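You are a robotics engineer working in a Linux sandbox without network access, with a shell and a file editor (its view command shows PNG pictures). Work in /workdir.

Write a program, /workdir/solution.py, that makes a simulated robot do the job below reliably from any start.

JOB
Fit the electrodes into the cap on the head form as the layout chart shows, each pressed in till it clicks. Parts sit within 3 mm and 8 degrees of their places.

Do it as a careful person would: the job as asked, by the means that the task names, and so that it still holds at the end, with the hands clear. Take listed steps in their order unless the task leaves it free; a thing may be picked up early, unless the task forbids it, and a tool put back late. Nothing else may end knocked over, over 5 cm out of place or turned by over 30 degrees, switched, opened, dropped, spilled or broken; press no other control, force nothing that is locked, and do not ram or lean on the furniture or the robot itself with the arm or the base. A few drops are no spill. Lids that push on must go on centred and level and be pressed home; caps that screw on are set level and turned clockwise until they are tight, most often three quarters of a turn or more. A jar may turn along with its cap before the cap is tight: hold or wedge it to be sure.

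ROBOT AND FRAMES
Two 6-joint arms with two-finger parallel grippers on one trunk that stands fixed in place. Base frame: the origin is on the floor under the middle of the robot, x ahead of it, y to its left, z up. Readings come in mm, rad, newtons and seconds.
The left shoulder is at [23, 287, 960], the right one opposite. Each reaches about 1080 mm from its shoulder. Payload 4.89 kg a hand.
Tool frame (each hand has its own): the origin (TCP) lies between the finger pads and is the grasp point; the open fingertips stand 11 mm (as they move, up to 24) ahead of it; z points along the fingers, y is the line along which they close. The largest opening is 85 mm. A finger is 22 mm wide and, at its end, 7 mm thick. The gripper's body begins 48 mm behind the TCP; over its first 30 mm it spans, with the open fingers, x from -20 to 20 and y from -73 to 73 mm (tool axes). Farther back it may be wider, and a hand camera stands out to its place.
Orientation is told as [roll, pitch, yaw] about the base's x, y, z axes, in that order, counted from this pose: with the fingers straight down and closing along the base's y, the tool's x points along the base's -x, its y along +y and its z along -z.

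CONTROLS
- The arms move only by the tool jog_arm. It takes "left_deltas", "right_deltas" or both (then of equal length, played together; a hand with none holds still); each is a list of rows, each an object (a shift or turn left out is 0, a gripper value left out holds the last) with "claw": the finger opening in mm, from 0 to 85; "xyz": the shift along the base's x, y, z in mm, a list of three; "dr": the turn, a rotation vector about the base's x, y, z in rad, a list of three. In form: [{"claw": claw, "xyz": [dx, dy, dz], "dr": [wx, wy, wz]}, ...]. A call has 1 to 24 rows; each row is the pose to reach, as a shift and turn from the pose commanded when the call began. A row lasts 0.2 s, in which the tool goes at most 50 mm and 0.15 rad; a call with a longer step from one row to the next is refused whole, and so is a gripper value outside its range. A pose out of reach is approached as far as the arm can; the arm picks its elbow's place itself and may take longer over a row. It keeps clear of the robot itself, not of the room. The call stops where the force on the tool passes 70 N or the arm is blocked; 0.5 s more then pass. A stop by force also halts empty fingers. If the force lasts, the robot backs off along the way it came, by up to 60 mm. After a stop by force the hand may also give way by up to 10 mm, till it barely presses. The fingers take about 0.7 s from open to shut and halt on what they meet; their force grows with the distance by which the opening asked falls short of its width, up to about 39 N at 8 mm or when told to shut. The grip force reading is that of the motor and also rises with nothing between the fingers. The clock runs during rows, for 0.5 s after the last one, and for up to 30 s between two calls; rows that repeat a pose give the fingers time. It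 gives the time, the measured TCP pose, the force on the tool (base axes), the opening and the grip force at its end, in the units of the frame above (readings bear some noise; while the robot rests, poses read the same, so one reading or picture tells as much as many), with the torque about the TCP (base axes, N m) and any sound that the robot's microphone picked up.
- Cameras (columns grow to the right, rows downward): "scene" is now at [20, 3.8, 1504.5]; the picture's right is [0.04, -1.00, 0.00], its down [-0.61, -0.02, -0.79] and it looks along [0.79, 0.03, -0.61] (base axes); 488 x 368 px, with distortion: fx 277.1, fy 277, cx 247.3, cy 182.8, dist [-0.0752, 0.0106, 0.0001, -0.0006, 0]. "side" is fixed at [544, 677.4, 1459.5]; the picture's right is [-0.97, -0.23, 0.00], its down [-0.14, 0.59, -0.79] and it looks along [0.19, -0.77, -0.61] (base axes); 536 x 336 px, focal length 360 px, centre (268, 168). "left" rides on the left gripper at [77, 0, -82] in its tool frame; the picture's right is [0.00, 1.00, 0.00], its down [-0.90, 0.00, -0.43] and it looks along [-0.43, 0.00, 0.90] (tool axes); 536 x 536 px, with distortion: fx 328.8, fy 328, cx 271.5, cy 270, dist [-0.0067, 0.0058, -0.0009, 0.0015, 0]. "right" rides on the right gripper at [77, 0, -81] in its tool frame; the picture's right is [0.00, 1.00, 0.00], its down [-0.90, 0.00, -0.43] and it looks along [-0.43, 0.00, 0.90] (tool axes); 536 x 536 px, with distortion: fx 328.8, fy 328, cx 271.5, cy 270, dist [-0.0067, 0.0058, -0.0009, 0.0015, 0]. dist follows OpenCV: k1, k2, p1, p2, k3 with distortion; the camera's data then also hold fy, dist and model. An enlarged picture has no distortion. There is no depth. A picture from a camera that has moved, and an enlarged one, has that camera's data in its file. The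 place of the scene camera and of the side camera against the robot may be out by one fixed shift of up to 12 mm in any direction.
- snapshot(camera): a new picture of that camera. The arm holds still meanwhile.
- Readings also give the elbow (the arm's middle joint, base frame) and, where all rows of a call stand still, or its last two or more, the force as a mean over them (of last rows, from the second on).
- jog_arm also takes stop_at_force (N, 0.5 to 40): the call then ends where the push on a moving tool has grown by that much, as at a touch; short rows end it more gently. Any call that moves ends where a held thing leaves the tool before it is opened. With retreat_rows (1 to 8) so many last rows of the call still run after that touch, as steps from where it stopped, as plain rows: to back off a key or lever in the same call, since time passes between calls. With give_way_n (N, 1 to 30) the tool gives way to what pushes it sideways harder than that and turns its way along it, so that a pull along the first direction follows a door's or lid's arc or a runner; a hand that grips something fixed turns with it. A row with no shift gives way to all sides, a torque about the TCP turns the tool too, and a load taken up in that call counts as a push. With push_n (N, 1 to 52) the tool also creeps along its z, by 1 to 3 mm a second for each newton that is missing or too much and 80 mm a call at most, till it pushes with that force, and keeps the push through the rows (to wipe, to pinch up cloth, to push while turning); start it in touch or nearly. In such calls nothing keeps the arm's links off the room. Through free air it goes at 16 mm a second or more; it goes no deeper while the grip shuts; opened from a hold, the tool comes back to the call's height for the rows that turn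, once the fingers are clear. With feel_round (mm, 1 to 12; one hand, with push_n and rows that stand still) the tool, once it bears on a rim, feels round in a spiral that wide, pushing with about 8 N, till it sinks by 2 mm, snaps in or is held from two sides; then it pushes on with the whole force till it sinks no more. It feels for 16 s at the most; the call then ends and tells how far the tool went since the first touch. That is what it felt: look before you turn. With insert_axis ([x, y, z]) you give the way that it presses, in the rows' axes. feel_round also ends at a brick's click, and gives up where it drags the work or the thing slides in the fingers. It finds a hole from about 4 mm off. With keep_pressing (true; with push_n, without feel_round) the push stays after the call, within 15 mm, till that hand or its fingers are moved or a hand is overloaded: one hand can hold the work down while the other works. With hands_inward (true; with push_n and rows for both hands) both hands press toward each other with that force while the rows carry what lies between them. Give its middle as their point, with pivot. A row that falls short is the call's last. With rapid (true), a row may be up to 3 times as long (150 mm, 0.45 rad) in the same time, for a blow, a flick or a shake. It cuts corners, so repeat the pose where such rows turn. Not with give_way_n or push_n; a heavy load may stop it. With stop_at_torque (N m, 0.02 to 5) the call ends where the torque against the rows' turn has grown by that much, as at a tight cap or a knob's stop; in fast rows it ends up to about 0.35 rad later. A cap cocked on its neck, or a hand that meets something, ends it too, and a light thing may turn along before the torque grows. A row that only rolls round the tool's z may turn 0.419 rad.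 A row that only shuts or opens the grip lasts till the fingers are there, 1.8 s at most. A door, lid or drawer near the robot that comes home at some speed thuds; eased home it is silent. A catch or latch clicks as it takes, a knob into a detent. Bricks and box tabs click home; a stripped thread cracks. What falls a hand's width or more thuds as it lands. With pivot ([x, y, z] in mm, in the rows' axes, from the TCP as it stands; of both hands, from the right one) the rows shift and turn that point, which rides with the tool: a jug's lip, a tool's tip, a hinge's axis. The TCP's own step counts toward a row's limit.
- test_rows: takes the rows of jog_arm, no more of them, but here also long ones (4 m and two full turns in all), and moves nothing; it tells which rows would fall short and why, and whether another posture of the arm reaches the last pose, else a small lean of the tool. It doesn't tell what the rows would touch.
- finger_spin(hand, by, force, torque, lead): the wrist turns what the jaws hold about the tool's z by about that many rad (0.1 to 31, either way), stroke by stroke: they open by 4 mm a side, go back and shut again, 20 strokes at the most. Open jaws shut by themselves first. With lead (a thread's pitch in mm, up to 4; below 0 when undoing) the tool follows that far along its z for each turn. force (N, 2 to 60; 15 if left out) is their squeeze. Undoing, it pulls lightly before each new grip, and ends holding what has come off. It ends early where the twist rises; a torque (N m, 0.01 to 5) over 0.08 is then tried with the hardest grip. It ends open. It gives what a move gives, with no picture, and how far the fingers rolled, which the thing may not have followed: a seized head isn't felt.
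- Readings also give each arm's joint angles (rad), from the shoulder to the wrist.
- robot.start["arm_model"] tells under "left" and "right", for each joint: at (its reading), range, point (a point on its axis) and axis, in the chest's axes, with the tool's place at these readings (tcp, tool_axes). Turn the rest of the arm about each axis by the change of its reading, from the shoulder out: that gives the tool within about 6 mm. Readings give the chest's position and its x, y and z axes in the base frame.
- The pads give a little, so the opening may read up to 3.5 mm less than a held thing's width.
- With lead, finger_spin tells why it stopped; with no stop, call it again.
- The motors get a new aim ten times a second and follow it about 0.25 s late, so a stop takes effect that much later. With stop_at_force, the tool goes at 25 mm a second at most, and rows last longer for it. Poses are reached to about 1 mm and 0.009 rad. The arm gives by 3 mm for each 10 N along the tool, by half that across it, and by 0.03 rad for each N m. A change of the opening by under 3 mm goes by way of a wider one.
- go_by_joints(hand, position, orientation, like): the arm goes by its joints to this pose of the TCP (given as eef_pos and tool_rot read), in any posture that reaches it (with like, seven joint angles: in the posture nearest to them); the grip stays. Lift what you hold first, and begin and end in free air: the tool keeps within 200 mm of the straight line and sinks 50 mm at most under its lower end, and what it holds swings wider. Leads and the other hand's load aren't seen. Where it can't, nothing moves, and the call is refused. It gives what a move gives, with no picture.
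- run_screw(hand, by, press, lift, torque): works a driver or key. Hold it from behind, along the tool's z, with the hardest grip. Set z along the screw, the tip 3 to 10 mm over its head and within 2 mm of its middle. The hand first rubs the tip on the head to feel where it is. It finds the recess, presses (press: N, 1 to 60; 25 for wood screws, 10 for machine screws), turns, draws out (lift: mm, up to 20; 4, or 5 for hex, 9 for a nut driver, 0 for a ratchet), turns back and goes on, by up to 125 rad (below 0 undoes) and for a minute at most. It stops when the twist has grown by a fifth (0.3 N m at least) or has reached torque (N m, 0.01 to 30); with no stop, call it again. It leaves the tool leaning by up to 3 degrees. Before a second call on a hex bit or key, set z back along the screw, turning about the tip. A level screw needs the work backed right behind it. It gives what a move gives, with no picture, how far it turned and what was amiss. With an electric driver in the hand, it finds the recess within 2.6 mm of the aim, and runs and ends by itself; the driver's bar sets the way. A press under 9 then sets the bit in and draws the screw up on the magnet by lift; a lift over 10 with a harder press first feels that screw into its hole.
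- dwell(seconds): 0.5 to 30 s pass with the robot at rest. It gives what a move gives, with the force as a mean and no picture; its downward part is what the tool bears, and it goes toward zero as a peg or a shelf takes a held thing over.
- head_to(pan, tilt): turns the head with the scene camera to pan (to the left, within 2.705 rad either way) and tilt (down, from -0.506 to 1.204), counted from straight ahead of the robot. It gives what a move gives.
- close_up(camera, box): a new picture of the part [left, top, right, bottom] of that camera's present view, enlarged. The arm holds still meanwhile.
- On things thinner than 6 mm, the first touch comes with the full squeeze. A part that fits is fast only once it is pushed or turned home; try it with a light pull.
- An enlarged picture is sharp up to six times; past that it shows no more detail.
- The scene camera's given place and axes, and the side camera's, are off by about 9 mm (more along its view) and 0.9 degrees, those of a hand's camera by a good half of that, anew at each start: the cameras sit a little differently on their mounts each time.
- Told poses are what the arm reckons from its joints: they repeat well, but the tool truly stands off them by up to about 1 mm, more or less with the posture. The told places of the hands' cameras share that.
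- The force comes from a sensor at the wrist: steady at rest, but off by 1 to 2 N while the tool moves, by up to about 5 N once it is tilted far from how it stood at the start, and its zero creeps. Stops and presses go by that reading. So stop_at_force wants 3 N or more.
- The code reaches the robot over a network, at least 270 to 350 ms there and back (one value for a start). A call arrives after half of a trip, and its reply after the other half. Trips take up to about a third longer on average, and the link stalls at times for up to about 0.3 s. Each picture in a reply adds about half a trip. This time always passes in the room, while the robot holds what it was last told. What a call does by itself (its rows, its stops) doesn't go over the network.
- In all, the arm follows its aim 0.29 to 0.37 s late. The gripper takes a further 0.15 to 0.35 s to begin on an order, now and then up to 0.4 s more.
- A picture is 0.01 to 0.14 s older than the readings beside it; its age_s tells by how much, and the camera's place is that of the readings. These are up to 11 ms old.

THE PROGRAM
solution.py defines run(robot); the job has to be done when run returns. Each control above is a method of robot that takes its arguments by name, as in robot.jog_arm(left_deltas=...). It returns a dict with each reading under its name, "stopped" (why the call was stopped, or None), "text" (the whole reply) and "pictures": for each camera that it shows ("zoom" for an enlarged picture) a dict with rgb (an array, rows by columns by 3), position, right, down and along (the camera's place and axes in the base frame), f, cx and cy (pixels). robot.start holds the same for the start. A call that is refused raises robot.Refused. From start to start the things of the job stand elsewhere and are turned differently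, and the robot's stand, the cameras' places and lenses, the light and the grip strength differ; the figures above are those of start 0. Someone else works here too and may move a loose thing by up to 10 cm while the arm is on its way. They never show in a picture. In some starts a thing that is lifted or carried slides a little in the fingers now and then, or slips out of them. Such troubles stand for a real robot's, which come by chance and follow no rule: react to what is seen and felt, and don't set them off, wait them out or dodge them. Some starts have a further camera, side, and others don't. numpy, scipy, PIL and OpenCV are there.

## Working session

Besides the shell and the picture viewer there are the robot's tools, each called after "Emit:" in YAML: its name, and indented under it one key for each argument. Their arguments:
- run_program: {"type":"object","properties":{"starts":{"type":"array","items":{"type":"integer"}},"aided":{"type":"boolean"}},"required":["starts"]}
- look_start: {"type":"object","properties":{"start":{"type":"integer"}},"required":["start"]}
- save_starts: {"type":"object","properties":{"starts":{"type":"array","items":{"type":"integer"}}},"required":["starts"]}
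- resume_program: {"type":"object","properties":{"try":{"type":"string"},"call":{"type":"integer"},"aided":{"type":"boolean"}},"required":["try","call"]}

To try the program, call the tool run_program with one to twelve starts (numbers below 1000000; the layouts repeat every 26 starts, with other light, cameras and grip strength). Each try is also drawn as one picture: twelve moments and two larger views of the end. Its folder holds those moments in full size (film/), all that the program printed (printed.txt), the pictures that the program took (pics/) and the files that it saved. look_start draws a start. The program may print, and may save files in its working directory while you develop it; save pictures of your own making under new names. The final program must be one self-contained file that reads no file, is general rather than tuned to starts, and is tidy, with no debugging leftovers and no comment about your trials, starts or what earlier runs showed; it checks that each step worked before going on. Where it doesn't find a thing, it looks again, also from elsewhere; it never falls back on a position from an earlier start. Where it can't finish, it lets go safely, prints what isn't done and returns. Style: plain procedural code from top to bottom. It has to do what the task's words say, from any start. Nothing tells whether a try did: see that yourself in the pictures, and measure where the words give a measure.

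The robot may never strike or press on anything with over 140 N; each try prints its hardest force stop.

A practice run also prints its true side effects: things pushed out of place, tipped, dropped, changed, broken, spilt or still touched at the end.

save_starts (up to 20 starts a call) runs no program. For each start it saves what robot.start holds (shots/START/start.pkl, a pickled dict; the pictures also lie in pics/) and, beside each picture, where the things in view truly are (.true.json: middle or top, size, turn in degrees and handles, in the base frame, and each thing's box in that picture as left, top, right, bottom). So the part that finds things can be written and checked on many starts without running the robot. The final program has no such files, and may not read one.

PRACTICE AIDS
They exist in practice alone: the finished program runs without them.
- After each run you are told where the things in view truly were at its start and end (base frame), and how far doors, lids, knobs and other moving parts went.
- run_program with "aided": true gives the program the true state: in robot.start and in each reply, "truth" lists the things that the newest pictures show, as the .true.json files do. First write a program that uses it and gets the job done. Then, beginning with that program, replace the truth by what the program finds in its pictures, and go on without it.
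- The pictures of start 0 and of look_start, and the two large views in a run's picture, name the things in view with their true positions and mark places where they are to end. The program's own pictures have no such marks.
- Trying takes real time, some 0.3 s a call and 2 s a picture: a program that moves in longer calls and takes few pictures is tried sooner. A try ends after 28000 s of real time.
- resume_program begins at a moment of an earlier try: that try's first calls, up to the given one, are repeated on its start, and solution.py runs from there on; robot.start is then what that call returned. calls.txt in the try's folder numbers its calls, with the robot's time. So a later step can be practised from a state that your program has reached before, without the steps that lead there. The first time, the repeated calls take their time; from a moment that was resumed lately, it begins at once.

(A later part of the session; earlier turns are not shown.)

```bash
cd /workdir && cat src/c_plan.py
```

```text
# ---------------------------------------------------------------- planning
# A grip is an electrode's centre and axis in the tool's frame. An approach is the way in to a
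# place: the tool's rotation, and its positions from the far end to the last.

def make_grip(tilt, cover):
    """A grip from the top, with the electrode tilted between the pads and covered by so much."""
    axis = np.array([np.sin(tilt), 0, -np.cos(tilt)])
    through = np.array([-6 * np.clip(2 * tilt, -1, 1), 0, PAD_TIP - 5])
    pad_reach = PAD_HALF_WIDTH * abs(np.sin(tilt)) + PAD_TIP * np.cos(tilt)
    centre = through - axis * (pad_reach - cover + BODY_HALF + through @ axis)
    return {"centre": centre, "axis": axis, "cost": 1.5 * abs(tilt) + 0.15 * (16 - cover)}


def side_grip(tilt, x, z):
    return {"centre": np.array([x, 0, z]), "axis": np.array([np.sin(tilt), 0, -np.cos(tilt)]), "cost": 2.0}


def fitting_grips():
    return [make_grip(tilt, cover) for tilt in np.radians([0, 15, -15, 30, -30, 45, -45]) for cover in (16, 10)]


def turning_grips():
    """Grips that stand up a lying electrode, shift one, lay down an upturned one, and shift that."""
    return [side_grip(np.pi / 3, 4.0, 20.8), side_grip(np.pi / 2, 0, 17.8), side_grip(-np.pi / 2, 0, 17.8),
            side_grip(-2 * np.pi / 3, -3.0, 24.3), side_grip(np.pi, 0, 17.8)]


def seat(head, site):
    """The centre and axis of an electrode that is home in a holder."""
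    return to_base(head, HOLDERS[site] + BODY_HALF * NORMALS[site]), head[1] @ NORMALS[site]


def way_in(position, rotation, normal=None):
    """Positions that lead down to the table, or along a holder's normal."""
    if normal is None:
        return np.stack([position + 18 * UP - 45 * rotation[..., 2], position + 18 * UP, position], -2)
    return np.stack([position + lift * normal for lift in (32, 15, 0)], -2)


def approach_costs(world, hand, ways, rotations, site=None, place=None):
    postures = to_postures(hand, ways.reshape(-1, 3), np.repeat(rotations, 3, 0))
    costs = strain(postures).reshape(-1, 3).max(1)
    usable = np.isfinite(costs)
    if usable.any():
        things, table = (gaps.reshape(-1, 3).min(1) for gaps in clearance(
            world, hand, postures[np.repeat(usable, 3)], OPEN, None, site, place))
        costs[usable] += np.where((things > 0.5) & (table > 0), 3 * np.exp(-np.maximum(things, 0) / 4), np.inf)
    return costs


def approaches(world, hand, grips, centre, axis, site=None):
    """For each grip, the cost and the tool's rotation of the best approach to an electrode's pose."""
    sideways = round_about(axis, 24)
    frames = np.stack([np.cross(sideways, axis), sideways, np.broadcast_to(axis, sideways.shape)], 2)
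    rotations = np.array([frames @ np.array([np.cross(LEFT, grip["axis"]), LEFT, grip["axis"]]) for grip in grips])
    positions = np.array([centre - turned @ grip["centre"] for turned, grip in zip(rotations, grips)])
    ways = way_in(positions, rotations, None if site is None else axis)
    costs = approach_costs(world, hand, ways, rotations.reshape(-1, 3, 3), site, centre).reshape(len(grips), -1)
    return costs.min(1), rotations[np.arange(len(grips)), costs.argmin(1)]


def open_sites(world, colour=None):
    return [site for site, wanted in world["layout"].items()
            if wanted and site not in world["fitted"] and colour in (None, wanted)]


def holder_costs(world, colour):
    """For each hand and open holder of a colour, the cost of going there with each fitting grip."""
    return {(hand, site): approaches(world, hand, fitting_grips(), *seat(head, site), site)[0]
            for hand, head in world["head_for"].items() for site in open_sites(world, colour)}


def plan_fitting(world, one, to_holders):
    """The best way to take a standing electrode straight to a holder, or None."""
    grips, plans = fitting_grips(), []
    for hand in world["head_for"]:
        picks, rotations = approaches(world, hand, grips, one["centre"], one["axis"])
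        for site in open_sites(world, one["colour"]):
            costs = picks + to_holders[hand, site] + [grip["cost"] for grip in grips]
            best = costs.argmin()
            plans.append({"cost": costs[best] + 0.4 * (hand != world["active"]), "hand": hand,
                          "grip": grips[best], "rotation": rotations[best], "site": site})
    return min((plan for plan in plans if np.isfinite(plan["cost"])), key=lambda plan: plan["cost"], default=None)


def free_spots(world, near):
    """Places on the table with room for an electrode and the fingers, the best first."""
    spots = table_points(world, 500, 45)
    room = np.min([world["room"][map_cells(spots)], head_distance(world, spots + 130 * UP) - 35,
                   chart_distance(world, spots) - 35]
                  + [norm(spots[:, :2] - one["centre"][:2]) - 15 for one in world["loose"]], 0)
    spots, room = spots[room > 35], room[room > 35]
    return spots[np.argsort(norm(spots - near) + norm(spots - [600, 0, near[2]]) - 4 * np.minimum(room, 80))][:25]


def plan_transfer(world, one, to_holders):
    """A way to set an electrode down on a free spot, a step nearer to standing ready; or None."""
    grips = fitting_grips() + turning_grips()
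    picks = {hand: approaches(world, hand, grips, one["centre"], one["axis"]) for hand in world["head_for"]}
    for height, upright in ((BODY_HALF + PIN_LENGTH, 1), (BODY_RADIUS, 0), (BODY_HALF, -1)):
        for spot in free_spots(world, one["centre"]) if upright >= round(one["axis"][2]) else []:
            plans = []
            for hand, (pick_costs, rotations) in picks.items():
                axis = upright * UP if upright else unit((shoulder(hand) - spot) * [1, 1, 0])
                rest = {"colour": one["colour"], "centre": spot + height * UP, "axis": axis}
                usable = np.flatnonzero(np.isfinite(pick_costs))
                if len(usable):
                    costs = approaches(world, hand, [grips[i] for i in usable], rest["centre"], axis)[0]
                    plans += [{"cost": cost + pick_costs[i] + grips[i]["cost"], "hand": hand, "grip": grips[i],
                               "rotation": rotations[i], "rest": rest}
                              for i, cost in zip(usable, costs) if np.isfinite(cost)]
            if plans and (upright < 1 or plan_fitting(world, plans[0]["rest"], to_holders)):
                return min(plans, key=lambda plan: plan["cost"])
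    return None


def plan_move(world, one):
    to_holders = holder_costs(world, one["colour"])
    plan = plan_fitting(world, one, to_holders) if one["axis"][2] > 0.5 else None
    return plan or plan_transfer(world, one, to_holders)
```

```bash
cd /workdir && cat src/d_act.py src/dbg.py tmp/build.sh
```

```text
# ---------------------------------------------------------------- handling

def force_on(world, hand):
    return np.array(world["reading"][f"{hand}_force"], float)


def holds(world, hand):
    return 14.0 < world["reading"][f"{hand}_grip_width"] < 19.5


def clicked(world):
    """Whether the last thing heard of a holder was its click."""
    return [sound for sound in world["sounds"] if sound in ("snap", "pop")][-1:] == ["snap"]


def press(world, hand, direction, distance, force, zero):
    """Creep along a direction, yielding sideways, till the push reaches a force. True if it did."""
    for _ in range(int(distance) + 6):
        load = force_on(world, hand) - zero
        push = -load @ direction
        note("press", distance, push, norm(load + push * direction))
        if push >= force or (push >= 5 and clicked(world)):
            return True
        if distance <= 0:
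            break
        step = np.clip((force - push) * GIVE_ALONG, 0.8, 2.0)
        aside = 0.7 * GIVE_ACROSS * (load + push * direction)
        distance -= step
        if not shift(world, hand, step * direction + aside / max(norm(aside), 1)):
            break
    return False


def ease_off(world, hand, zero):
    """Let the arm relax, so that it doesn't spring aside when the fingers open."""
    for _ in range(4):
        load, along = force_on(world, hand) - zero, world["pose"][hand][1][:, 2]
        if norm(load) < 2.0:
            break
        shift(world, hand, 0.8 * (GIVE_ACROSS * load + (GIVE_ALONG - GIVE_ACROSS) * (load @ along) * along))


def let_go(world, hand, normal=None):
    """Open the fingers and leave by the way in."""
    set_fingers(world, hand, OPEN)
    world["held"][hand] = None
    back_out(world, hand, normal)


def back_out(world, hand, normal=None):
    position, rotation = world["pose"][hand]
    far, middle, _ = way_in(position, rotation, normal)
    stops = ((position + middle) / 2, middle, (middle + far) / 2, far, far)
    return follow(world, hand, [(stop, rotation) for stop in stops])


def go_before(world, hand, position, rotation, normal=None):
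    """Travel to the far end of the way in to a pose."""
    return travel(world, hand, to_postures(hand, way_in(position, rotation, normal)[0], rotation)[0])


def forget_table(world):
    """Something has moved: all of the table may have to be looked at again."""
    world["unseen"] = list(table_points(world, 650, 50))


def inspect(world, hand, one):
    """Look at an electrode from close above, and measure how it rests. None if that fails."""
    if not go_and_see(world, hand, one["centre"], (210, 270, 340, 420)):
        return None
    scan_table(world, look(world, hand))
    alike = [new for new in world["loose"] if norm(new["centre"] - one["centre"]) < 30]
    if not alike:
        forget_table(world)
        return None
    one = min(alike, key=lambda new: norm(new["centre"] - one["centre"]))
    view = look(world, hand, one["centre"], 40)
    measured = measure_resting(world, view, one)
    if measured is None:
        world["vain"].append(view["pose"][0])
    return measured


def pick(world, one, plan):
    """Grip an electrode and lift it. False, with the fingers open and clear, if that fails."""
    hand, grip, rotation = plan["hand"], plan["grip"], plan["rotation"]
    position = one["centre"] - rotation @ grip["centre"]
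    if not take_turn(world, hand) or not go_before(world, hand, position, rotation):
        return False
    view = look(world, hand, one["centre"], 55)
    scan_table(world, view)
    outline = outline_of(view, one["colour"], one["centre"])
    if outline is not None: note("before", outline_errors(view, outline, one["centre"], one["axis"])[::8], to_local(world["pose"][hand], way_in(position, rotation)[0]))
    if outline is None or np.median(abs(outline_errors(view, outline, one["centre"], one["axis"]))) > 1.5:
        scan_table(world, look(world, hand))
        forget_table(world)
        return False
    way = way_in(position, rotation)
    if not np.isfinite(approach_costs(world, hand, way, rotation[None], None, one["centre"])[0]):
        return False
    if all(move_straight(world, hand, stop, rotation, step=step, stop_at_force=8)
           for stop, step in zip(way[1:], (5, 3))):
        set_fingers(world, hand, 0)
        if holds(world, hand):
            world["loose"] = [other for other in world["loose"] if norm(other["centre"] - one["centre"]) > 15]
            view = look(world, hand, one["centre"], 25)
            tool = world["pose"][hand]
            axis = unit(one["axis"] @ tool[1] * [1, 0, 1])
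            world["held"][hand] = {"colour": one["colour"], "axis": axis,
                                   "centre": to_local(tool, one["centre"]) * [1, 0, 1]}
            note("gripped", world["reading"][f"{hand}_grip_width"], force_on(world, hand), to_local(tool, one["centre"]) - grip["centre"])
            measure_held(world, hand, view)
            back_out(world, hand)
            return True
    let_go(world, hand)
    return False


def bring(world, hand, centre, axis, site=None):
    """Carry the held electrode before a place and look at it there. The view, or None."""
    held = world["held"][hand]
    costs, rotations = approaches(world, hand, [held], centre, axis, site)
    position = centre - rotations[0] @ held["centre"]
    if not np.isfinite(costs[0]) or not go_before(world, hand, position, rotations[0], None if site is None else axis):
        return None
    tool = world["pose"][hand]
    view = look(world, hand, to_base(tool, held["centre"] - 10 * held["axis"]), 45)
    measure_held(world, hand, view)
    return view


def aligned(world, hand, centre, axis):
    """The tool's pose, turned as little as may be, that has the held electrode at a pose."""
    held, rotation = world["held"][hand], world["pose"][hand][1]
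    rotation = turn_between(rotation @ held["axis"], axis) @ rotation
    return centre - rotation @ held["centre"], rotation


def set_down(world, hand, rest):
    """Lower the held electrode till it touches the table, and let go. True if it is down."""
    if bring(world, hand, rest["centre"], rest["axis"]) is None:
        return False
    position, rotation = aligned(world, hand, rest["centre"], rest["axis"])
    if not (move_straight(world, hand, position + 18 * UP, rotation, step=12)
            and move_straight(world, hand, position + 3 * UP, rotation, step=3, rest=2, stop_at_force=5)):
        back_out(world, hand)
        return False
    zero = force_on(world, hand)
    press(world, hand, -UP, 6, 1.5, zero)
    ease_off(world, hand, zero)
    let_go(world, hand)
    world["loose"].append(rest)
    return True


def insert(world, hand, site):
    """Press the held electrode into a holder and let go. False if it is still in the fingers."""
    head = world["head_for"][hand]
    view = bring(world, hand, *seat(head, site), site)
    if view is None:
        return False
    empty = [other for other in range(len(SITES)) if other not in world["fitted"]]
    seen, share = fit_holders(view, head, empty, (2, 1, 0.6), False)
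    note("holder", share, (seen[0] - head[0]) @ world["pose"][hand][1])
    centre, normal = seat(head, site)
    position, rotation = aligned(world, hand, centre, normal)
    zero = force_on(world, hand)
    world["sounds"] = []
    if move_straight(world, hand, position + 8 * normal, rotation, step=3, stop_at_force=6):
        press(world, hand, -normal, 17, 16, zero)
    short = (read_pose(world["reading"], hand)[0] - position) @ normal
    note("short", short, world["sounds"])
    ease_off(world, hand, zero)
    if not clicked(world) and short > 4.5:
        back_out(world, hand, normal)
        return False
    let_go(world, hand, normal)
    world["fitted"].add(site)
    if not clicked(world):
        world["doubtful"].add(site)
    return True


def press_home(world, site):
    """Press on a fitted electrode's top with shut fingers. True if it clicked."""
    pusher = {"centre": (PAD_TIP + BODY_HALF) * UP, "axis": -UP}
    ways = [(*approaches(world, hand, [pusher], *seat(head, site), site), hand)
            for hand, head in world["head_for"].items()]
    costs, rotations, hand = min(ways, key=lambda way: way[0][0])
    centre, normal = seat(world["head_for"][hand], site)
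    position = centre - rotations[0] @ pusher["centre"]
    if not (np.isfinite(costs[0]) and take_turn(world, hand)
            and go_before(world, hand, position, rotations[0], normal)):
        return False
    set_fingers(world, hand, 0)
    look(world, hand, centre, 45)
    zero = force_on(world, hand)
    world["sounds"] = []
    move_straight(world, hand, position + 6 * normal, rotations[0], step=3, stop_at_force=5)
    press(world, hand, -normal, 14, 16, zero)
    back_out(world, hand, normal)
    set_fingers(world, hand, OPEN)
    return clicked(world)


def deliver(world, one, plan):
    """Take the held electrode where the plan says; failing that, back to the table."""
    hand = plan["hand"]
    for attempt in range(6):
        if not holds(world, hand):
            note("LOST")
            world["held"][hand] = None
            set_fingers(world, hand, OPEN)
            forget_table(world)
            return False
        if "site" in plan and attempt < 3:
            if insert(world, hand, plan["site"]):
                return True
        elif set_down(world, hand, plan["rest"] if "rest" in plan and attempt < 3 else one):
            return attempt < 3
    return False


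def handle(world, one):
    """Take one loose electrode a step further: into its holder, or to a better place."""
    guess = plan_fitting(world, one, holder_costs(world, one["colour"]))
    hands = [hand for hand in hands_for(one["centre"]) if hand in world["head_for"]]
    one = inspect(world, guess["hand"] if guess else hands[0], one)
    if one is None or not open_sites(world, one["colour"]):
        return False
    plan = plan_move(world, one)
    if plan: note("PLAN", plan["hand"], one["colour"], np.degrees(np.arctan2(plan["grip"]["axis"][0], -plan["grip"]["axis"][2])), plan["grip"]["cost"], plan["cost"], NAMES[plan["site"]] if "site" in plan else plan["rest"])
    else: note("NO PLAN")
    return plan is not None and pick(world, one, plan) and deliver(world, one, plan)


def check_cap(world):
    """Look at the cap, and strike off any holder that doesn't show its electrode."""
    hand = world["active"]
    if not world["fitted"] or not go_and_see(world, hand, world["head"][0] + 45 * UP, (250, 320)):
        return
    look(world, hand)
    view = look(world, hand, world["head"][0], 120)
    for site in sorted(world["fitted"]):
        centre, normal = seat(world["head_for"][hand], site)
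        spots = project(view, centre + 4 * normal + 5 * round_about(normal, 12))
        share = sample(view["masks"][world["layout"][site]], spots).mean()
        note("check", NAMES[site], share)
        if share < 0.4:
            world["fitted"].discard(site)
            world["doubtful"].discard(site)
            forget_table(world)


# ---------------------------------------------------------------- the job

def new_world(robot):
    cameras = ("scene", *SIDE)
    return {"robot": robot, "reading": robot.start, "sounds": [], "active": "left",
            "pose": {hand: read_pose(robot.start, hand) for hand in SIDE},
            "opening": dict.fromkeys(SIDE, 85.0), "held": dict.fromkeys(SIDE),
            "mount": {camera: np.zeros(6) for camera in cameras},
            "gain": {camera: np.ones(3, np.float32) for camera in cameras}, "wide": {},
            "table": NOMINAL_TABLE, "head": None, "head_for": {}, "chart": None,
            "free": np.zeros(MAP_SHAPE, bool), "room": np.zeros(MAP_SHAPE), "unseen": [], "vain": [],
            "layout": {}, "fitted": set(), "doubtful": set(), "loose": []}


def get_ready(world):
    """Find the head form, calibrate the hands and read the chart. Tells what is amiss, if anything."""
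    for hand in SIDE:
        park(world, hand)
        set_fingers(world, hand, OPEN)
    if not find_head(world):
        return "the head form was not found"
    if not place_chart(world):
        return "the layout chart was not found"
    for hand in ("right", "left") * 2:
        if hand not in world["head_for"]:
            calibrate(world, hand)
    if not world["head_for"]:
        return "no hand could measure the cap's holders"
    forget_table(world)
    if not read_chart(world, world["head_for"]):
        return "the layout chart could not be read"
    return None


def fit_all(world):
    failures, rounds = [], 0
    for _ in range(120):
        wanted = [one for one in world["loose"] if open_sites(world, one["colour"])]
        tries = [sum(norm(one["centre"] - place) < 20 for place in failures) for one in wanted]
        if not open_sites(world):
            for site in sorted(world["doubtful"]):
                if press_home(world, site):
                    world["doubtful"].discard(site)
            check_cap(world)
            if not open_sites(world):
                return
        elif wanted and (min(tries) < 2 or (min(tries) < 5 and not world["unseen"])):
            one = wanted[np.argmin([1000 * count - one["centre"][1] for count, one in zip(tries, wanted)])]
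            if not handle(world, one):
                failures.append(one["centre"])
            if any(world["held"].values()):
                return
        elif world["unseen"]:
            search_table(world, world["head_for"])
        elif rounds < 1:
            rounds += 1
            forget_table(world)
        else:
            return


def run(robot):
    world = new_world(robot)
    trouble = get_ready(world)
    if trouble is None:
        fit_all(world)
    for hand in SIDE:
        park(world, hand)
    if trouble:
        print(f"Not done: {trouble}; no electrode is fitted.")
    for site in open_sites(world):
        print(f"Not done: no {world['layout'][site]} electrode is in {NAMES[site]}.")
    for site in sorted(world["doubtful"]):
        print(f"Not sure: the electrode in {NAMES[site]} was not heard to click.")
    if not (trouble or open_sites(world) or world["doubtful"]):
        print(f"All {len(world['fitted'])} electrodes are fitted and have clicked.")


# ---- development only
import pickle, time, traceback
LOG, NOTES = [], []
def note(*a):
    f=lambda x: np.array2string(np.asarray(x),precision=2,suppress_small=True,separator=',') if isinstance(x,(np.ndarray,float,np.floating)) else str(x)
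    NOTES.append('%d '%len(LOG)+' '.join(f(x) for x in a))
class Recorder:
    def __init__(s,r): s.r=r; s.start=r.start; s.Refused=r.Refused; s.world=None
    def __getattr__(s,name):
        def f(**kw):
            r=getattr(s.r,name)(**kw)
            e={k:v for k,v in r.items() if k!='pictures'}; e['call']=name; e['args']=kw
            e['pics']={c:{**p,'rgb':None} for c,p in r.get('pictures',{}).items()}
            if s.world: e['world']=pickle.dumps({k:v for k,v in s.world.items() if k not in('robot','reading','wide','free','room')})
            LOG.append(e)
            if r.get('stopped') or r.get('heard') or 'out of reach' in r['text']: note('   >>',name,r.get('stopped'),r.get('heard'),[l for l in r['text'].split('\n') if 'out of reach' in l])
            return r
        return f
_run,_new=run,new_world
def new_world(robot):
    robot.world=_new(robot); return robot.world
def run(robot):
    rec=Recorder(robot); t=time.time(); c=time.process_time()
    try: _run(rec)
    except Exception:
        note(traceback.format_exc()); raise
    finally:
        note('real',time.time()-t,'cpu',time.process_time()-c)
        pickle.dump(LOG,open('log.pkl','wb')); open('notes.txt','w').write('\n'.join(NOTES)+'\n')
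        if rec.world: pickle.dump({k:v for k,v in rec.world.items() if k not in('robot','wide')},open('world.pkl','wb'))
cd /workdir; cat src/a_model.py src/b_see.py src/c_plan.py src/d_act.py "$@" src/dbg.py > solution.py; python3 -c "import ast;ast.parse(open('solution.py').read())"
```

```bash
cd /workdir && sed -n 300,325p src/b_see.py; cat tmp/t7.py; cat tmp/u.py; cat tmp/show.py; cat tmp/calls.py; cat tmp/t5.py; cat tmp/t6.py; ls runs; ls runs/008_start0
```

```text
                return True
    return False


def calibrate(world, hand):
    """Look at the cap from several sides, and solve for the camera's mount and the head's pose."""
    if not take_turn(world, hand):
        return False
    postures, costs, eyes = viewpoints(world, hand, world["head"][0] - 15 * UP, (210, 270, 340), 0.6)
    if not len(postures):
        return False
    rotations, lines = from_postures(hand, postures)[1], eyes - world["head"][0]
    traits = np.c_[2 * rotations[:, :, 2], rotations[:, :, 0]]
    costs = 0.1 * costs + norm(lines) / 400
    novelty = 4 * unit(lines) @ UP + norm(lines) / 250 + rotations[:, 2, 0] - abs(postures[:, 5])
    seen = []
    for _ in range(10):
        index = np.argmax(novelty - costs)
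        difference = norm(traits - traits[index])
        costs[difference < 0.2] += 2
        if not travel(world, hand, postures[index]):
            continue
        if not seen:
            look(world, hand)
        view = look(world, hand, world["head"][0] - 15 * UP, 100 if seen else 140)
        head = world["head"]
import sys; sys.path.insert(0,'tmp'); sys.path.insert(0,'.')
from u import *
import solution as S, re
np.set_printoptions(precision=2,suppress=True,linewidth=200)
def outline(view,colour,near,T):
    scale=S.pixels_per_mm(view,near)
    mask=cv2.morphologyEx(np.uint8(view["masks"][colour]),cv2.MORPH_OPEN,np.ones((3,3)))
    _,labels,stats,middles=cv2.connectedComponentsWithStats(mask)
    d=np.where(stats[:,4]>60*scale**2,S.norm(middles-S.project(view,near))/scale,np.inf); d[0]=np.inf
    core=labels==d.argmin()
    im=cv2.GaussianBlur(view['image'],(0,0),1.0); tint=im/(im.sum(2,keepdims=True)+.02)
    away=S.distance_transform_edt(~core)/scale
    own=np.median(tint[core],0); bg=np.median(tint[(away>4)&(away<6)],0)
    like=(tint-bg)@(own-bg)/((own-bg)@(own-bg))
    m=cv2.morphologyEx(np.uint8((like>T)&(away<4)|core),cv2.MORPH_OPEN,np.ones((5,5)))
    _,lb=cv2.connectedComponents(m); m=lb==np.bincount(lb[core]).argmax()
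    px=np.argwhere(m)[:,::-1]
    return (px@S.DIRECTIONS.T).max(0)+.3,like,m
def pairs(d):
    N=[l.split() for l in open(d+'/notes.txt')]
    last=None
    for l in open(d+'/notes.txt'):
        t=l.split()
        if len(t)>1 and t[1]=='rest':
            a=re.findall(r'\[([^\]]*)\]',l); last=(int(t[0]),t[2],np.array(eval('['+a[1]+']')),np.array(eval('['+a[2]+']')))
        if len(t)>1 and t[1]=='before': yield last,int(t[0])
if __name__=='__main__':
  R={}
  for d in sorted(glob.glob('runs/008*')):
    L,P=runlog(d)
    for (i,col,c,ax),j in pairs(d):
        (w,v1),(_,v2)=view(S,P,i),view(S,P,j)
        for T in (.2,.3,.4,.5):
            o=[outline(v,col,c,T)[0] for v in (v1,v2)]
            f=lambda x:np.concatenate([S.outline_errors(v,q,c+x[:3],S.UP)-x[3] for v,q in zip((v1,v2),o)])
            r=S.least_squares(f,np.zeros(4),loss='soft_l1',f_scale=.1)
            R.setdefault((col,T),[]).append([w['head_for'][v2['camera']][0][2]-(c[2]+r.x[2]-18),r.x[3],abs(r.fun).mean(),abs(r.fun).max()])
  for k in sorted(R): a=np.array(R[k]); print(k,len(a),a.mean(0),a.std(0))
import numpy as np, cv2, json, glob, os
def load(path):
    path=path.replace('.png','')
    c=json.load(open(path+'.json'))
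    for k in ('position','right','down','along','dist'):
        if k in c: c[k]=np.array(c[k],float)
    c['rgb']=cv2.imread(path+'.png')[...,::-1].copy()
    return c
def ray(c,u,v):
    K=np.array([[c['f'],0,c['cx']],[0,c.get('fy',c['f']),c['cy']],[0,0,1]])
    x,y=cv2.undistortPoints(np.array([[[u,v]]],float),K,c.get('dist',np.zeros(5)))[0,0]
    d=c['right']*x+c['down']*y+c['along']
    return d/np.linalg.norm(d)
def tri(obs):
    A=np.zeros((3,3));b=np.zeros(3)
    for c,u,v in obs:
        d=ray(c,u,v);M=np.eye(3)-np.outer(d,d);A+=M;b+=M@c['position']
    return np.linalg.solve(A,b)
def save(name,im): cv2.imwrite('/workdir/tmp/'+name+'.png',np.ascontiguousarray(im[...,::-1]))
def mont(ims,n,size=None):
    if size: ims=[cv2.resize(i,size,interpolation=cv2.INTER_AREA) for i in ims]
    ims=list(ims)+[np.zeros_like(ims[0])]*((-len(ims))%n)
    return np.vstack([np.hstack(ims[i:i+n]) for i in range(0,len(ims),n)])
import pickle
def loadlog(d):
    L=pickle.load(open(d+'/log.pkl','rb'))
    for e in L:
        for c,p in e['pics'].items(): p['rgb']=cv2.imdecode(p['rgb'],1)
    return L
def runlog(d):
    L=pickle.load(open(d+'/log.pkl','rb'))
    fs=sorted(f for f in glob.glob(d+'/pics/*.png') if not os.path.basename(f).startswith('000_'))
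    fs.sort(key=lambda f:int(os.path.basename(f).split('_')[0]))
    P=[(i+1,e,p) for i,e in enumerate(L) for p in e['pics'].values()]
    assert len(P)==len(fs),(len(P),len(fs))
    for (i,e,p),f in zip(P,fs): p['file']=f
    return L,{i:(e,p) for i,e,p in P}
def pic(P,i):
    e,p=P[i]; p=dict(p); p['rgb']=cv2.imread(p['file'])[...,::-1].copy(); return p
def view(S,P,i,w=None):
    e,_=P[i]; w=w or pickle.loads(e['world']); c=e['args']['camera']
    v=S.make_view(w,c,pic(P,i))
    if e['call']=='snapshot': S.balance(w,v)
    v['grey']=v['image'].mean(2); v['masks']=S.colour_masks(v['image']); return w,v
def u8(v): return np.clip(v['image']*255,0,255).astype(np.uint8)
def lab(im,t):
    im=np.ascontiguousarray(im); cv2.putText(im,str(t),(5,28),0,.9,(255,255,0),2); return im
import sys; sys.path.insert(0,'tmp'); sys.path.insert(0,'.')
from u import *
import solution as S
ims=[]
for a in sys.argv[1:]:
    if '_' in a: L,P=runlog(glob.glob('runs/'+a)[0]); name=a.split('start')[-1]; continue
    m=a.endswith('m'); i=int(a.rstrip('m')); i=min(k for k in P if k>=i)
    w=pickle.loads(P[i][0]['world']); c=P[i][0]['args']['camera']
    if P[i][0]['call']=='snapshot': w=pickle.loads(L[min(i,len(L)-1)]['world'])
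    v=S.make_view(w,c,pic(P,i)); v['masks']=S.colour_masks(v['image']); im=u8(v)
    if m:
        for k,col in zip(S.COLOURS,((255,255,255),(0,255,255),(255,0,255),(255,0,0),(255,255,0))):
            cs,_=cv2.findContours(np.uint8(v['masks'][k]),cv2.RETR_LIST,cv2.CHAIN_APPROX_NONE); im=np.ascontiguousarray(im); cv2.drawContours(im,cs,-1,col,1)
    ims.append(lab(cv2.resize(im,(480,480),interpolation=cv2.INTER_AREA),f'{name} {i}'))
save('a',mont(ims,min(4,len(ims))))
import sys; sys.path.insert(0,'tmp'); sys.path.insert(0,'.')
from u import *
import solution as S
np.set_printoptions(precision=1,suppress=True,linewidth=200)
L=pickle.load(open(glob.glob('runs/'+sys.argv[1]+'*')[0]+'/log.pkl','rb'))
for r in sys.argv[2:]:
  a,b=map(int,r.split('-'))
  for i in range(a,b+1):
    e=L[i-1]; A=e['args']
    if e['call']!='jog_arm': print(i,e['call'],A); continue
    h='left' if 'left_deltas' in A else 'right'; rows=A[h+'_deltas']; p,R=S.read_pose(e,h)
    print(i,h[0],len(rows),'d',np.array(rows[-1]['xyz'])@R,rows[0].get('claw',''),'pos',p,'F',np.array(e[h+'_force'])@R,'T',np.array(e[h+'_wrist_torque'])@R*100,e[h+'_grip_width'],e.get('heard') or '',e['stopped'] or '')
import sys; sys.path.insert(0,'tmp'); sys.path.insert(0,'.')
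from u import *
import solution as S, time
np.set_printoptions(precision=1,suppress=True,linewidth=200)
D=pickle.load(open('tmp/layouts.pkl','rb'))
LAY={'Fz':'orange','FC4':'blue','FCz':'yellow','FC3':'red','C4':'blue','C2':'blue','Cz':'green','C1':'red','C3':'red','CP4':'blue','CP3':'red'}
def setup(s,seed=0):
    d=D[s]; st=pickle.load(open(f'shots/{s}/start.pkl','rb'))
    class R:
        start=st; rows=0
        def jog_arm(s,**k):
            s.rows+=len(k.get('left_deltas',k.get('right_deltas')))+4
            return {'stopped':None,'text':'','left_grip_width':29,'right_grip_width':29}
    w=S._new(R()); w['opening']={'left':29,'right':29}
    for h in S.SIDE: S.park(w,h)
    w['head']=h=d['head']; w['head_for']={'left':h,'right':h}
    w['chart']=d['chart'] if s not in(5,10) else (S.to_base(h,np.array([250,230,-93.])),S.chart_axes(S.yaw_of(h)))
    w['layout']={i:LAY.get(n) for i,n in enumerate(S.NAMES)}
    cells=np.moveaxis(np.indices(S.MAP_SHAPE),0,-1)*2.+S.MAP_CORNER; cells=np.dstack([cells,np.full(S.MAP_SHAPE,735.)]); q=S.to_local(h,cells)
    free=(q[...,0]>-250)&(q[...,0]<450)&(q[...,1]>-277)&(q[...,1]<420)&~((abs(q[...,0])<72)&(abs(abs(q[...,1])-182)<43))
    cols=list(LAY.values()); np.random.default_rng(seed+s).shuffle(cols)
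    for t,c in zip(d['E'],cols):
        p=np.array(t['centre']); l=S.to_local(h,p)
        if abs(l[0])<88 and abs(l[1])<84 and abs(l[0])/88+abs(l[1])/84<1.9:
            k=int(abs(l[1])-84>abs(l[0])-88); l[k]=np.sign(l[k])*(88,84)[k]; p=S.to_base(h,l)
        ax=S.UP if t['tilt']<45 else S.turn(np.random.default_rng(seed+s).uniform(0,7)*S.UP)@S.AHEAD
        p[2]=738 if t['tilt']<45 else 728.5
        w['loose'].append({'colour':c,'centre':p,'axis':ax}); free|=S.norm(cells[...,:2]-p[:2])<12
    w['free']=free; w['room']=np.maximum(S.distance_transform_edt(free)-.5,0)*2
    return w
def dry(w):
    out=[]
    while w['loose']:
        one=max(w['loose'],key=lambda o:o['centre'][1]); rest=[o for o in w['loose'] if o is not one]
        g=S.plan_fitting(w,{**one,'axis':S.UP},S.holder_costs(w,one['colour'])); hand=g['hand'] if g else S.hands_for(one['centre'])[0]
        ok=S.go_and_see(w,hand,one['centre'],(210,270,340,420)); eye=S.hand_camera(w,hand)[0]
        tag='' if ok else '!see'
        m=S.sight_margin(w,eye,one['centre'])[0]; sl=np.arccos(S.unit(eye-one['centre'])[2])
        if m<9 or sl>.5: tag+=f'(m{m:.0f} s{sl:.1f})'
        p=S.plan_move(w,one)
        if not p: out.append(f"NOPLAN{S.to_local(w['head'],one['centre'])[:2].round()}"+tag); w['loose']=rest; continue
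        hand,grip,R=p['hand'],p['grip'],p['rotation']; pos=one['centre']-R@grip['centre']
        if not(S.take_turn(w,hand) and S.go_before(w,hand,pos,R)): tag+='!pick'
        w['pose'][hand]=(S.way_in(pos,R)[0],R); w['loose']=rest; w['held'][hand]=grip
        c,ax=S.seat(w['head'],p['site']) if 'site' in p else (p['rest']['centre'],p['rest']['axis']); n=ax if 'site' in p else None
        cs,Rs=S.approaches(w,hand,[grip],c,ax,p.get('site')); pos=c-Rs[0]@grip['centre']
        if not S.go_before(w,hand,pos,Rs[0],n): tag+='!bring'
        w['pose'][hand]=(S.way_in(pos,Rs[0],n)[0],Rs[0]); w['held'][hand]=None
        if 'site' in p: w['fitted'].add(p['site'])
        else: w['loose'].append(p['rest'])
        out.append(f"{hand[0]}{np.degrees(np.arctan2(grip['axis'][0],-grip['axis'][2])):.0f}{'s' if .85<grip['cost']-1.5*abs(np.arctan2(grip['axis'][0],-grip['axis'][2]))<.95 else ''}>{S.NAMES[p['site']] if 'site' in p else 'T%d'%ax[2]}{tag}")
        if len(out)>20: break
    return out
if __name__=='__main__':
    for s in map(int,sys.argv[1:]):
        w=setup(s); t=time.time(); o=dry(w); print(s,' '.join(o),f'| {w["robot"].rows*.2:.0f}s cpu{time.time()-t:.0f}',flush=True)
import sys; sys.path.insert(0,'tmp'); sys.path.insert(0,'.')
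from t5 import *
W=pickle.load(open('runs/007_start17/world.pkl','rb')); print(W['head'][0],S.yaw_of(W['head']))
D[17]['head']=W['head']
np.set_printoptions(precision=2,suppress=True,linewidth=200)
w=setup(17)
for one in w['loose']:
  if one['centre'][0]>920:
    print(one['centre'],S.to_local(w['head'],one['centre']))
    res=[]
    for tilt in np.radians(np.arange(-45,76,5)):
      g=S.make_grip(tilt,10)
      for lean in np.radians([0,-10,10,-20,20]):
        side=S.round_about(S.UP,72); fr=np.stack([np.cross(side,S.UP),side,np.broadcast_to(S.UP,side.shape)],2)
        R=fr@S.turn(lean*S.AHEAD)@np.array([np.cross(S.LEFT,g['axis']),S.LEFT,g['axis']])
        P=S.to_postures('left',one['centre']-R@g['centre'],R)
        ok=np.hypot(P[:,1],P[:,2])<812
        if not ok.any(): continue
        c,r=S.body_spheres('left',P[ok],29)
        d=np.min([S.head_distance(w,c),S.chart_distance(w,c),np.where(r>20,c[...,2]-735,99)]+[S.norm(c-a)-b for a,b in S.holder_balls(w)],0)-r
        k=d.min(1).argmax(); res.append((d.min(1)[k],np.degrees(tilt),np.degrees(lean),P[ok][k],d[k].argmin()-len(r)))
    for L in (0,10,20):
      for r in sorted([r for r in res if abs(round(r[2]))==L],key=lambda r:-r[0])[:3]: print('   ',round(r[0],1),round(r[1]),round(r[2]),r[3],r[4])
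002_start1
004_start0
005_start0
006_start0
007_start17
007_start4
007_start8
008_start0
008_start1
008_start3
calls.txt
film
film.png
log.pkl
notes.txt
pics
printed.txt
solution.py
world.pkl
```

```bash
cd /workdir && cat runs/008_start3/notes.txt | cut -c1-220 | head -150
```

```text
6 scene head 0.6 [784.51,-82.23,953.4 ] -0.03
8 chart 10.99 [1019.39, 101.54, 860.5 ] [228.47,191.69,-92.9 ]
11 calib right 0.75 0.93 [767.19,-78.19,962.  ] -0.
14 calib right 0.67 0.74 [768.75,-78.23,962.47] 0.
18 calib right 0.72 0.83 [774.46,-87.61,961.32] -0.
22 calib right 0.64 0.94 [780.52,-83.5 ,961.96] -0.
24 calib right 0.72 0.95 [764.81,-87.04,957.06] -0.01
27 calib right 0.76 0.92 [772.31,-72.11,961.22] 0.
27 mount right [-4.3 ,-0.08,11.43] [-0.79, 0.08,-0.35] [773.8 ,-80.06,951.59,  0.  ] 0.13
31 calib left 0.78 0.91 [774.91,-79.28,954.73] 0.
34 calib left 0.72 0.82 [771.41,-80.17,953.76] -0.
36 calib left 0.78 0.94 [772.43,-78.64,953.52] -0.
39 calib left 0.81 0.92 [773.9 ,-80.62,954.81] 0.
41 calib left 0.77 0.9 [772.4 ,-81.56,954.14] -0.
44 calib left 0.71 0.82 [773.33,-78.2 ,954.04] -0.
44 mount left [1.83,0.32,2.03] [ 0.53,-0.27,-0.22] [773.77,-80.1 ,952.63,  0.  ] 0.07
47 chart 10.69 [1008.74,  99.66, 859.73] [235.2 ,179.46,-92.9 ] 17
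50 rest blue [0.08,0.31,0.85,0.84,0.83,1.17,0.86,1.42,1.41,1.41] [837.97, 69.2 ,737.23] [0.,0.,1.]
50 PLAN left blue 0. 0. 0.4 C2
53 before [ 0.12,-0.39, 0.3 , 1.37] [ 0.59,-0.21, 0.31]
57 gripped 16.8 [-0.1,-0.6,-0.3] [-0.08, 0.73,-0.14]
57 held [-1.03, 0.03, 0.26,-2.32] 0.31 0.74
60 held [-0.33, 0.1 ,-0.85,-1.5 ] 0.1 0.78
60 holder 0.81 [ 0.15, 0.21,-0.09]
61 press 17 0.04 0.22
62 press 15. 0.35 0.12
63 press 13. 0.05 0.75
64 press 11. 0.09 1.08
65 press 9. -0.28 0.42
66 press 7. 2.21 0.34
67 press 5. 5.06 0.86
68 press 3. 9.2 2.27
69 press 1. 12.53 2.48
70 press -0.04 14.27 3.8
70 short -1.62 []
79 rest blue [0.09,0.3 ,0.84,0.84,0.83,1.17,0.87,1.42,1.41,1.41] [691.78,216.93,737.23] [0.,0.,1.]
79 PLAN left blue 0. 0. 0.57 CP4
81 before [-0.11,-0.15, 0.5 , 1.31] [-0.02,-0.12, 0.58]
85 gripped 16.8 [ 0. ,-0.4, 0.4] [-0.4 ,-0.04,-0.21]
85 held [-0.73, 0.03, 0.04,-2.5 ] 0.44 0.8
88 held [-0.2 ,-0.05, 0.42,-3.74] 0.25 0.56
88 holder 0.85 [-0.01, 0.16,-0.19]
89 press 17 -0.06 0.6
90 press 15. -0.31 0.55
91 press 13. 0.1 0.91
92 press 11. -0.06 0.33
93 press 9. 0.27 0.44
94 press 7. 3.76 1.02
95 press 5. 5.11 1.02
96 press 3. 9.14 1.75
97 press 1. 13.16 3.51
98 press 0.15 13.27 0.44
99 press -0.67 15.9 1.69
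99 short -1.21 []
108 rest red [0.03,0.38,0.82,0.82,0.82,1.16,0.78,1.42,1.42,1.42] [782.07, 50.06,737.23] [0.,0.,1.]
108 PLAN left red -30. 0.79 1.3 C1
111 before [ 0.23,-0.91, 0.24, 1.53] [-0.12, 0.65,-0.52]
115 gripped 16.8 [-1.6,-0.5, 1.5] [ 0.42,-0.43, 0.  ]
115 held [-2.15, 0.12, 0.47, 1.35] 0.15 1.35
118 held [-1.71, 0.01, 0.14, 0.85] 0.09 1.16
118 holder 0.9 [ 0.15,-0.23, 0.05]
119 press 17 1.23 0.46
120 press 15. 1.19 0.28
121 press 13. 1.47 0.81
122 press 11. 1.11 0.21
123 press 9. 1.36 0.42
124 press 7. 3.14 0.1
125    >> jog_arm None snap []
125 press 5. 5.78 2.48
125 short -1.61 ['snap']
133 rest blue [0.08,0.31,0.84,0.84,0.83,1.17,0.86,1.41,1.41,1.41] [601.75, 13.37,737.23] [0.,0.,1.]
133 PLAN left blue 0. 0. 0.58 FC4
135 before [0.16,0.06,0.25,2.96] [ 0.6 ,-0.5 , 0.03]
139 gripped 17.2 [ 0.1,-0.6, 0.1] [-0.08, 0.15, 0.03]
139 held [-0.41, 0.27,-0.97,-2.44] 0.21 1.02
142 held [ 2.06, 2.25,-0.49,-9.38] 0.81 1.91
142 holder 0.59 [ 0.03, 0.15,-0.23]
143 press 17 0.02 0.45
144 press 15. -0.16 0.58
145 press 13. -0.52 0.86
146 press 11. -0.11 0.28
147 press 9. 0.09 0.27
148    >> jog_arm None snap []
148 press 7. 2.85 2.45
149 press 5. 6.36 3.49
149 short -2.13 ['snap']
152    >> jog_arm None pop []
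156 rest red [0.06,0.23,0.88,0.86,0.86,1.07,0.78,1.43,1.41,1.41] [640.44,-59.28,737.23] [0.,0.,1.]
156 PLAN left red -30. 0.79 1.21 FC3
158 before [ 0.18,-1.  , 0.22, 1.32] [ 0.65,-0.12, 0.26]
162 gripped 16.8 [-1.5, 0.2,-0.5] [ 0.22, 0.05,-0.29]
162 held [-1.64, 0.04,-0.12, 1.41] 0.09 1.24
165 held [-1.81, 0.03, 0.14, 1.15] 0.09 1.24
165 holder 0.97 [ 0.02,-0.04,-0.22]
166 press 17 0.33 0.25
167 press 15. 0.43 0.41
168 press 13. 0.65 0.84
169 press 11. 0.3 0.34
170 press 9. 0.12 0.57
171 press 7. 0.78 0.9
172 press 5. 6.55 1.24
173 press 3. 9.06 0.7
174 press 1. 12.82 4.14
175 press 0.04 14.05 1.28
176 press -0.76 16.42 2.06
176 short -1.81 []
185 rest orange [0.12,0.5 ,0.82,0.81,0.82,1.07,0.68,1.42,1.41,1.41] [590.01,-72.17,737.23] [0.,0.,1.]
185 PLAN left orange 0. 0. 0.19 Fz
187 before [-0.21,-0.79, 0.28, 0.64] [ 0.49,-1.05,-0.52]
191 gripped 16.8 [ 0.3,-0.6, 0.5] [-0.08, 0.37,-0.13]
191 held [-1.38,-0.07,-0.02, 4.22] 0.13 0.86
194 held [-0.46, 0.04,-0.91,-0.84] 0.07 0.9
194 holder 0.61 [-0.02, 0.15,-0.11]
195 press 17 0.58 0.41
196 press 15. 0.82 0.6
197 press 13. 0.6 0.9
198 press 11. 0.75 0.45
199 press 9. 0.36 0.37
200    >> jog_arm None snap []
200 press 7. 2.61 0.81
201 press 5. 7.38 2.93
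201 short -2.11 ['snap']
210 rest red [0.08,0.32,0.84,0.83,0.83,1.18,0.88,1.41,1.41,1.41] [ 624.86,-140.51, 737.23] [0.,0.,1.]
210 PLAN right red 0. 0. 0.69 CP3
212 before [ 0.37,-0.12,-0.08, 0.75] [-0.13, 0.14, 0.05]
216 gripped 16.8 [ 0.1, 0.6,-0.1] [0.06,0.59,0.17]
216 held [ 0.05, 0.55,-1.12, 0.36] 0.37 0.83
219 held [ 21.06,  0.46,-28.19, -9.79] 0.75 2.94
219 holder 1. [-0.11, 0.49, 0.08]
220 press 17 0.48 1.35
221 press 15. 0.11 1.04
222 press 13. 0.46 0.46
223 press 11. 0.37 1.06
224 press 9. 0.56 0.5
225    >> jog_arm None snap []
225 press 7. 2.73 2.09
226 press 5. 6.68 0.97
226 short -0.71 ['snap']
233 rest red [0.09,0.22,0.87,0.86,0.86,1.11,0.81,1.43,1.41,1.41] [ 682.26,-159.48, 737.23] [0.,0.,1.]
233 PLAN right red -15. 0.39 1.34 C3
236 before [-0.23,-0.48, 0.63, 0.75] [ 0.06,-0.89, 0.26]
240 gripped 16.8 [0. ,0.9,0. ] [-0.02, 0.78, 0.19]
240 held [-0.82, 0.28, 0.23, 4.87] 0.18 0.49
243 held [ 7.32, 0.58,-7.84, 1.57] 1.31 1.77
243 holder 0.87 [ 0.47, 0.13,-0.33]
244 press 17 0.51 0.35
245 press 15. 0.29 0.34
246 press 13. -0.14 0.2
247 press 11. 0.35 0.5
248 press 9. 0.5 0.54
```

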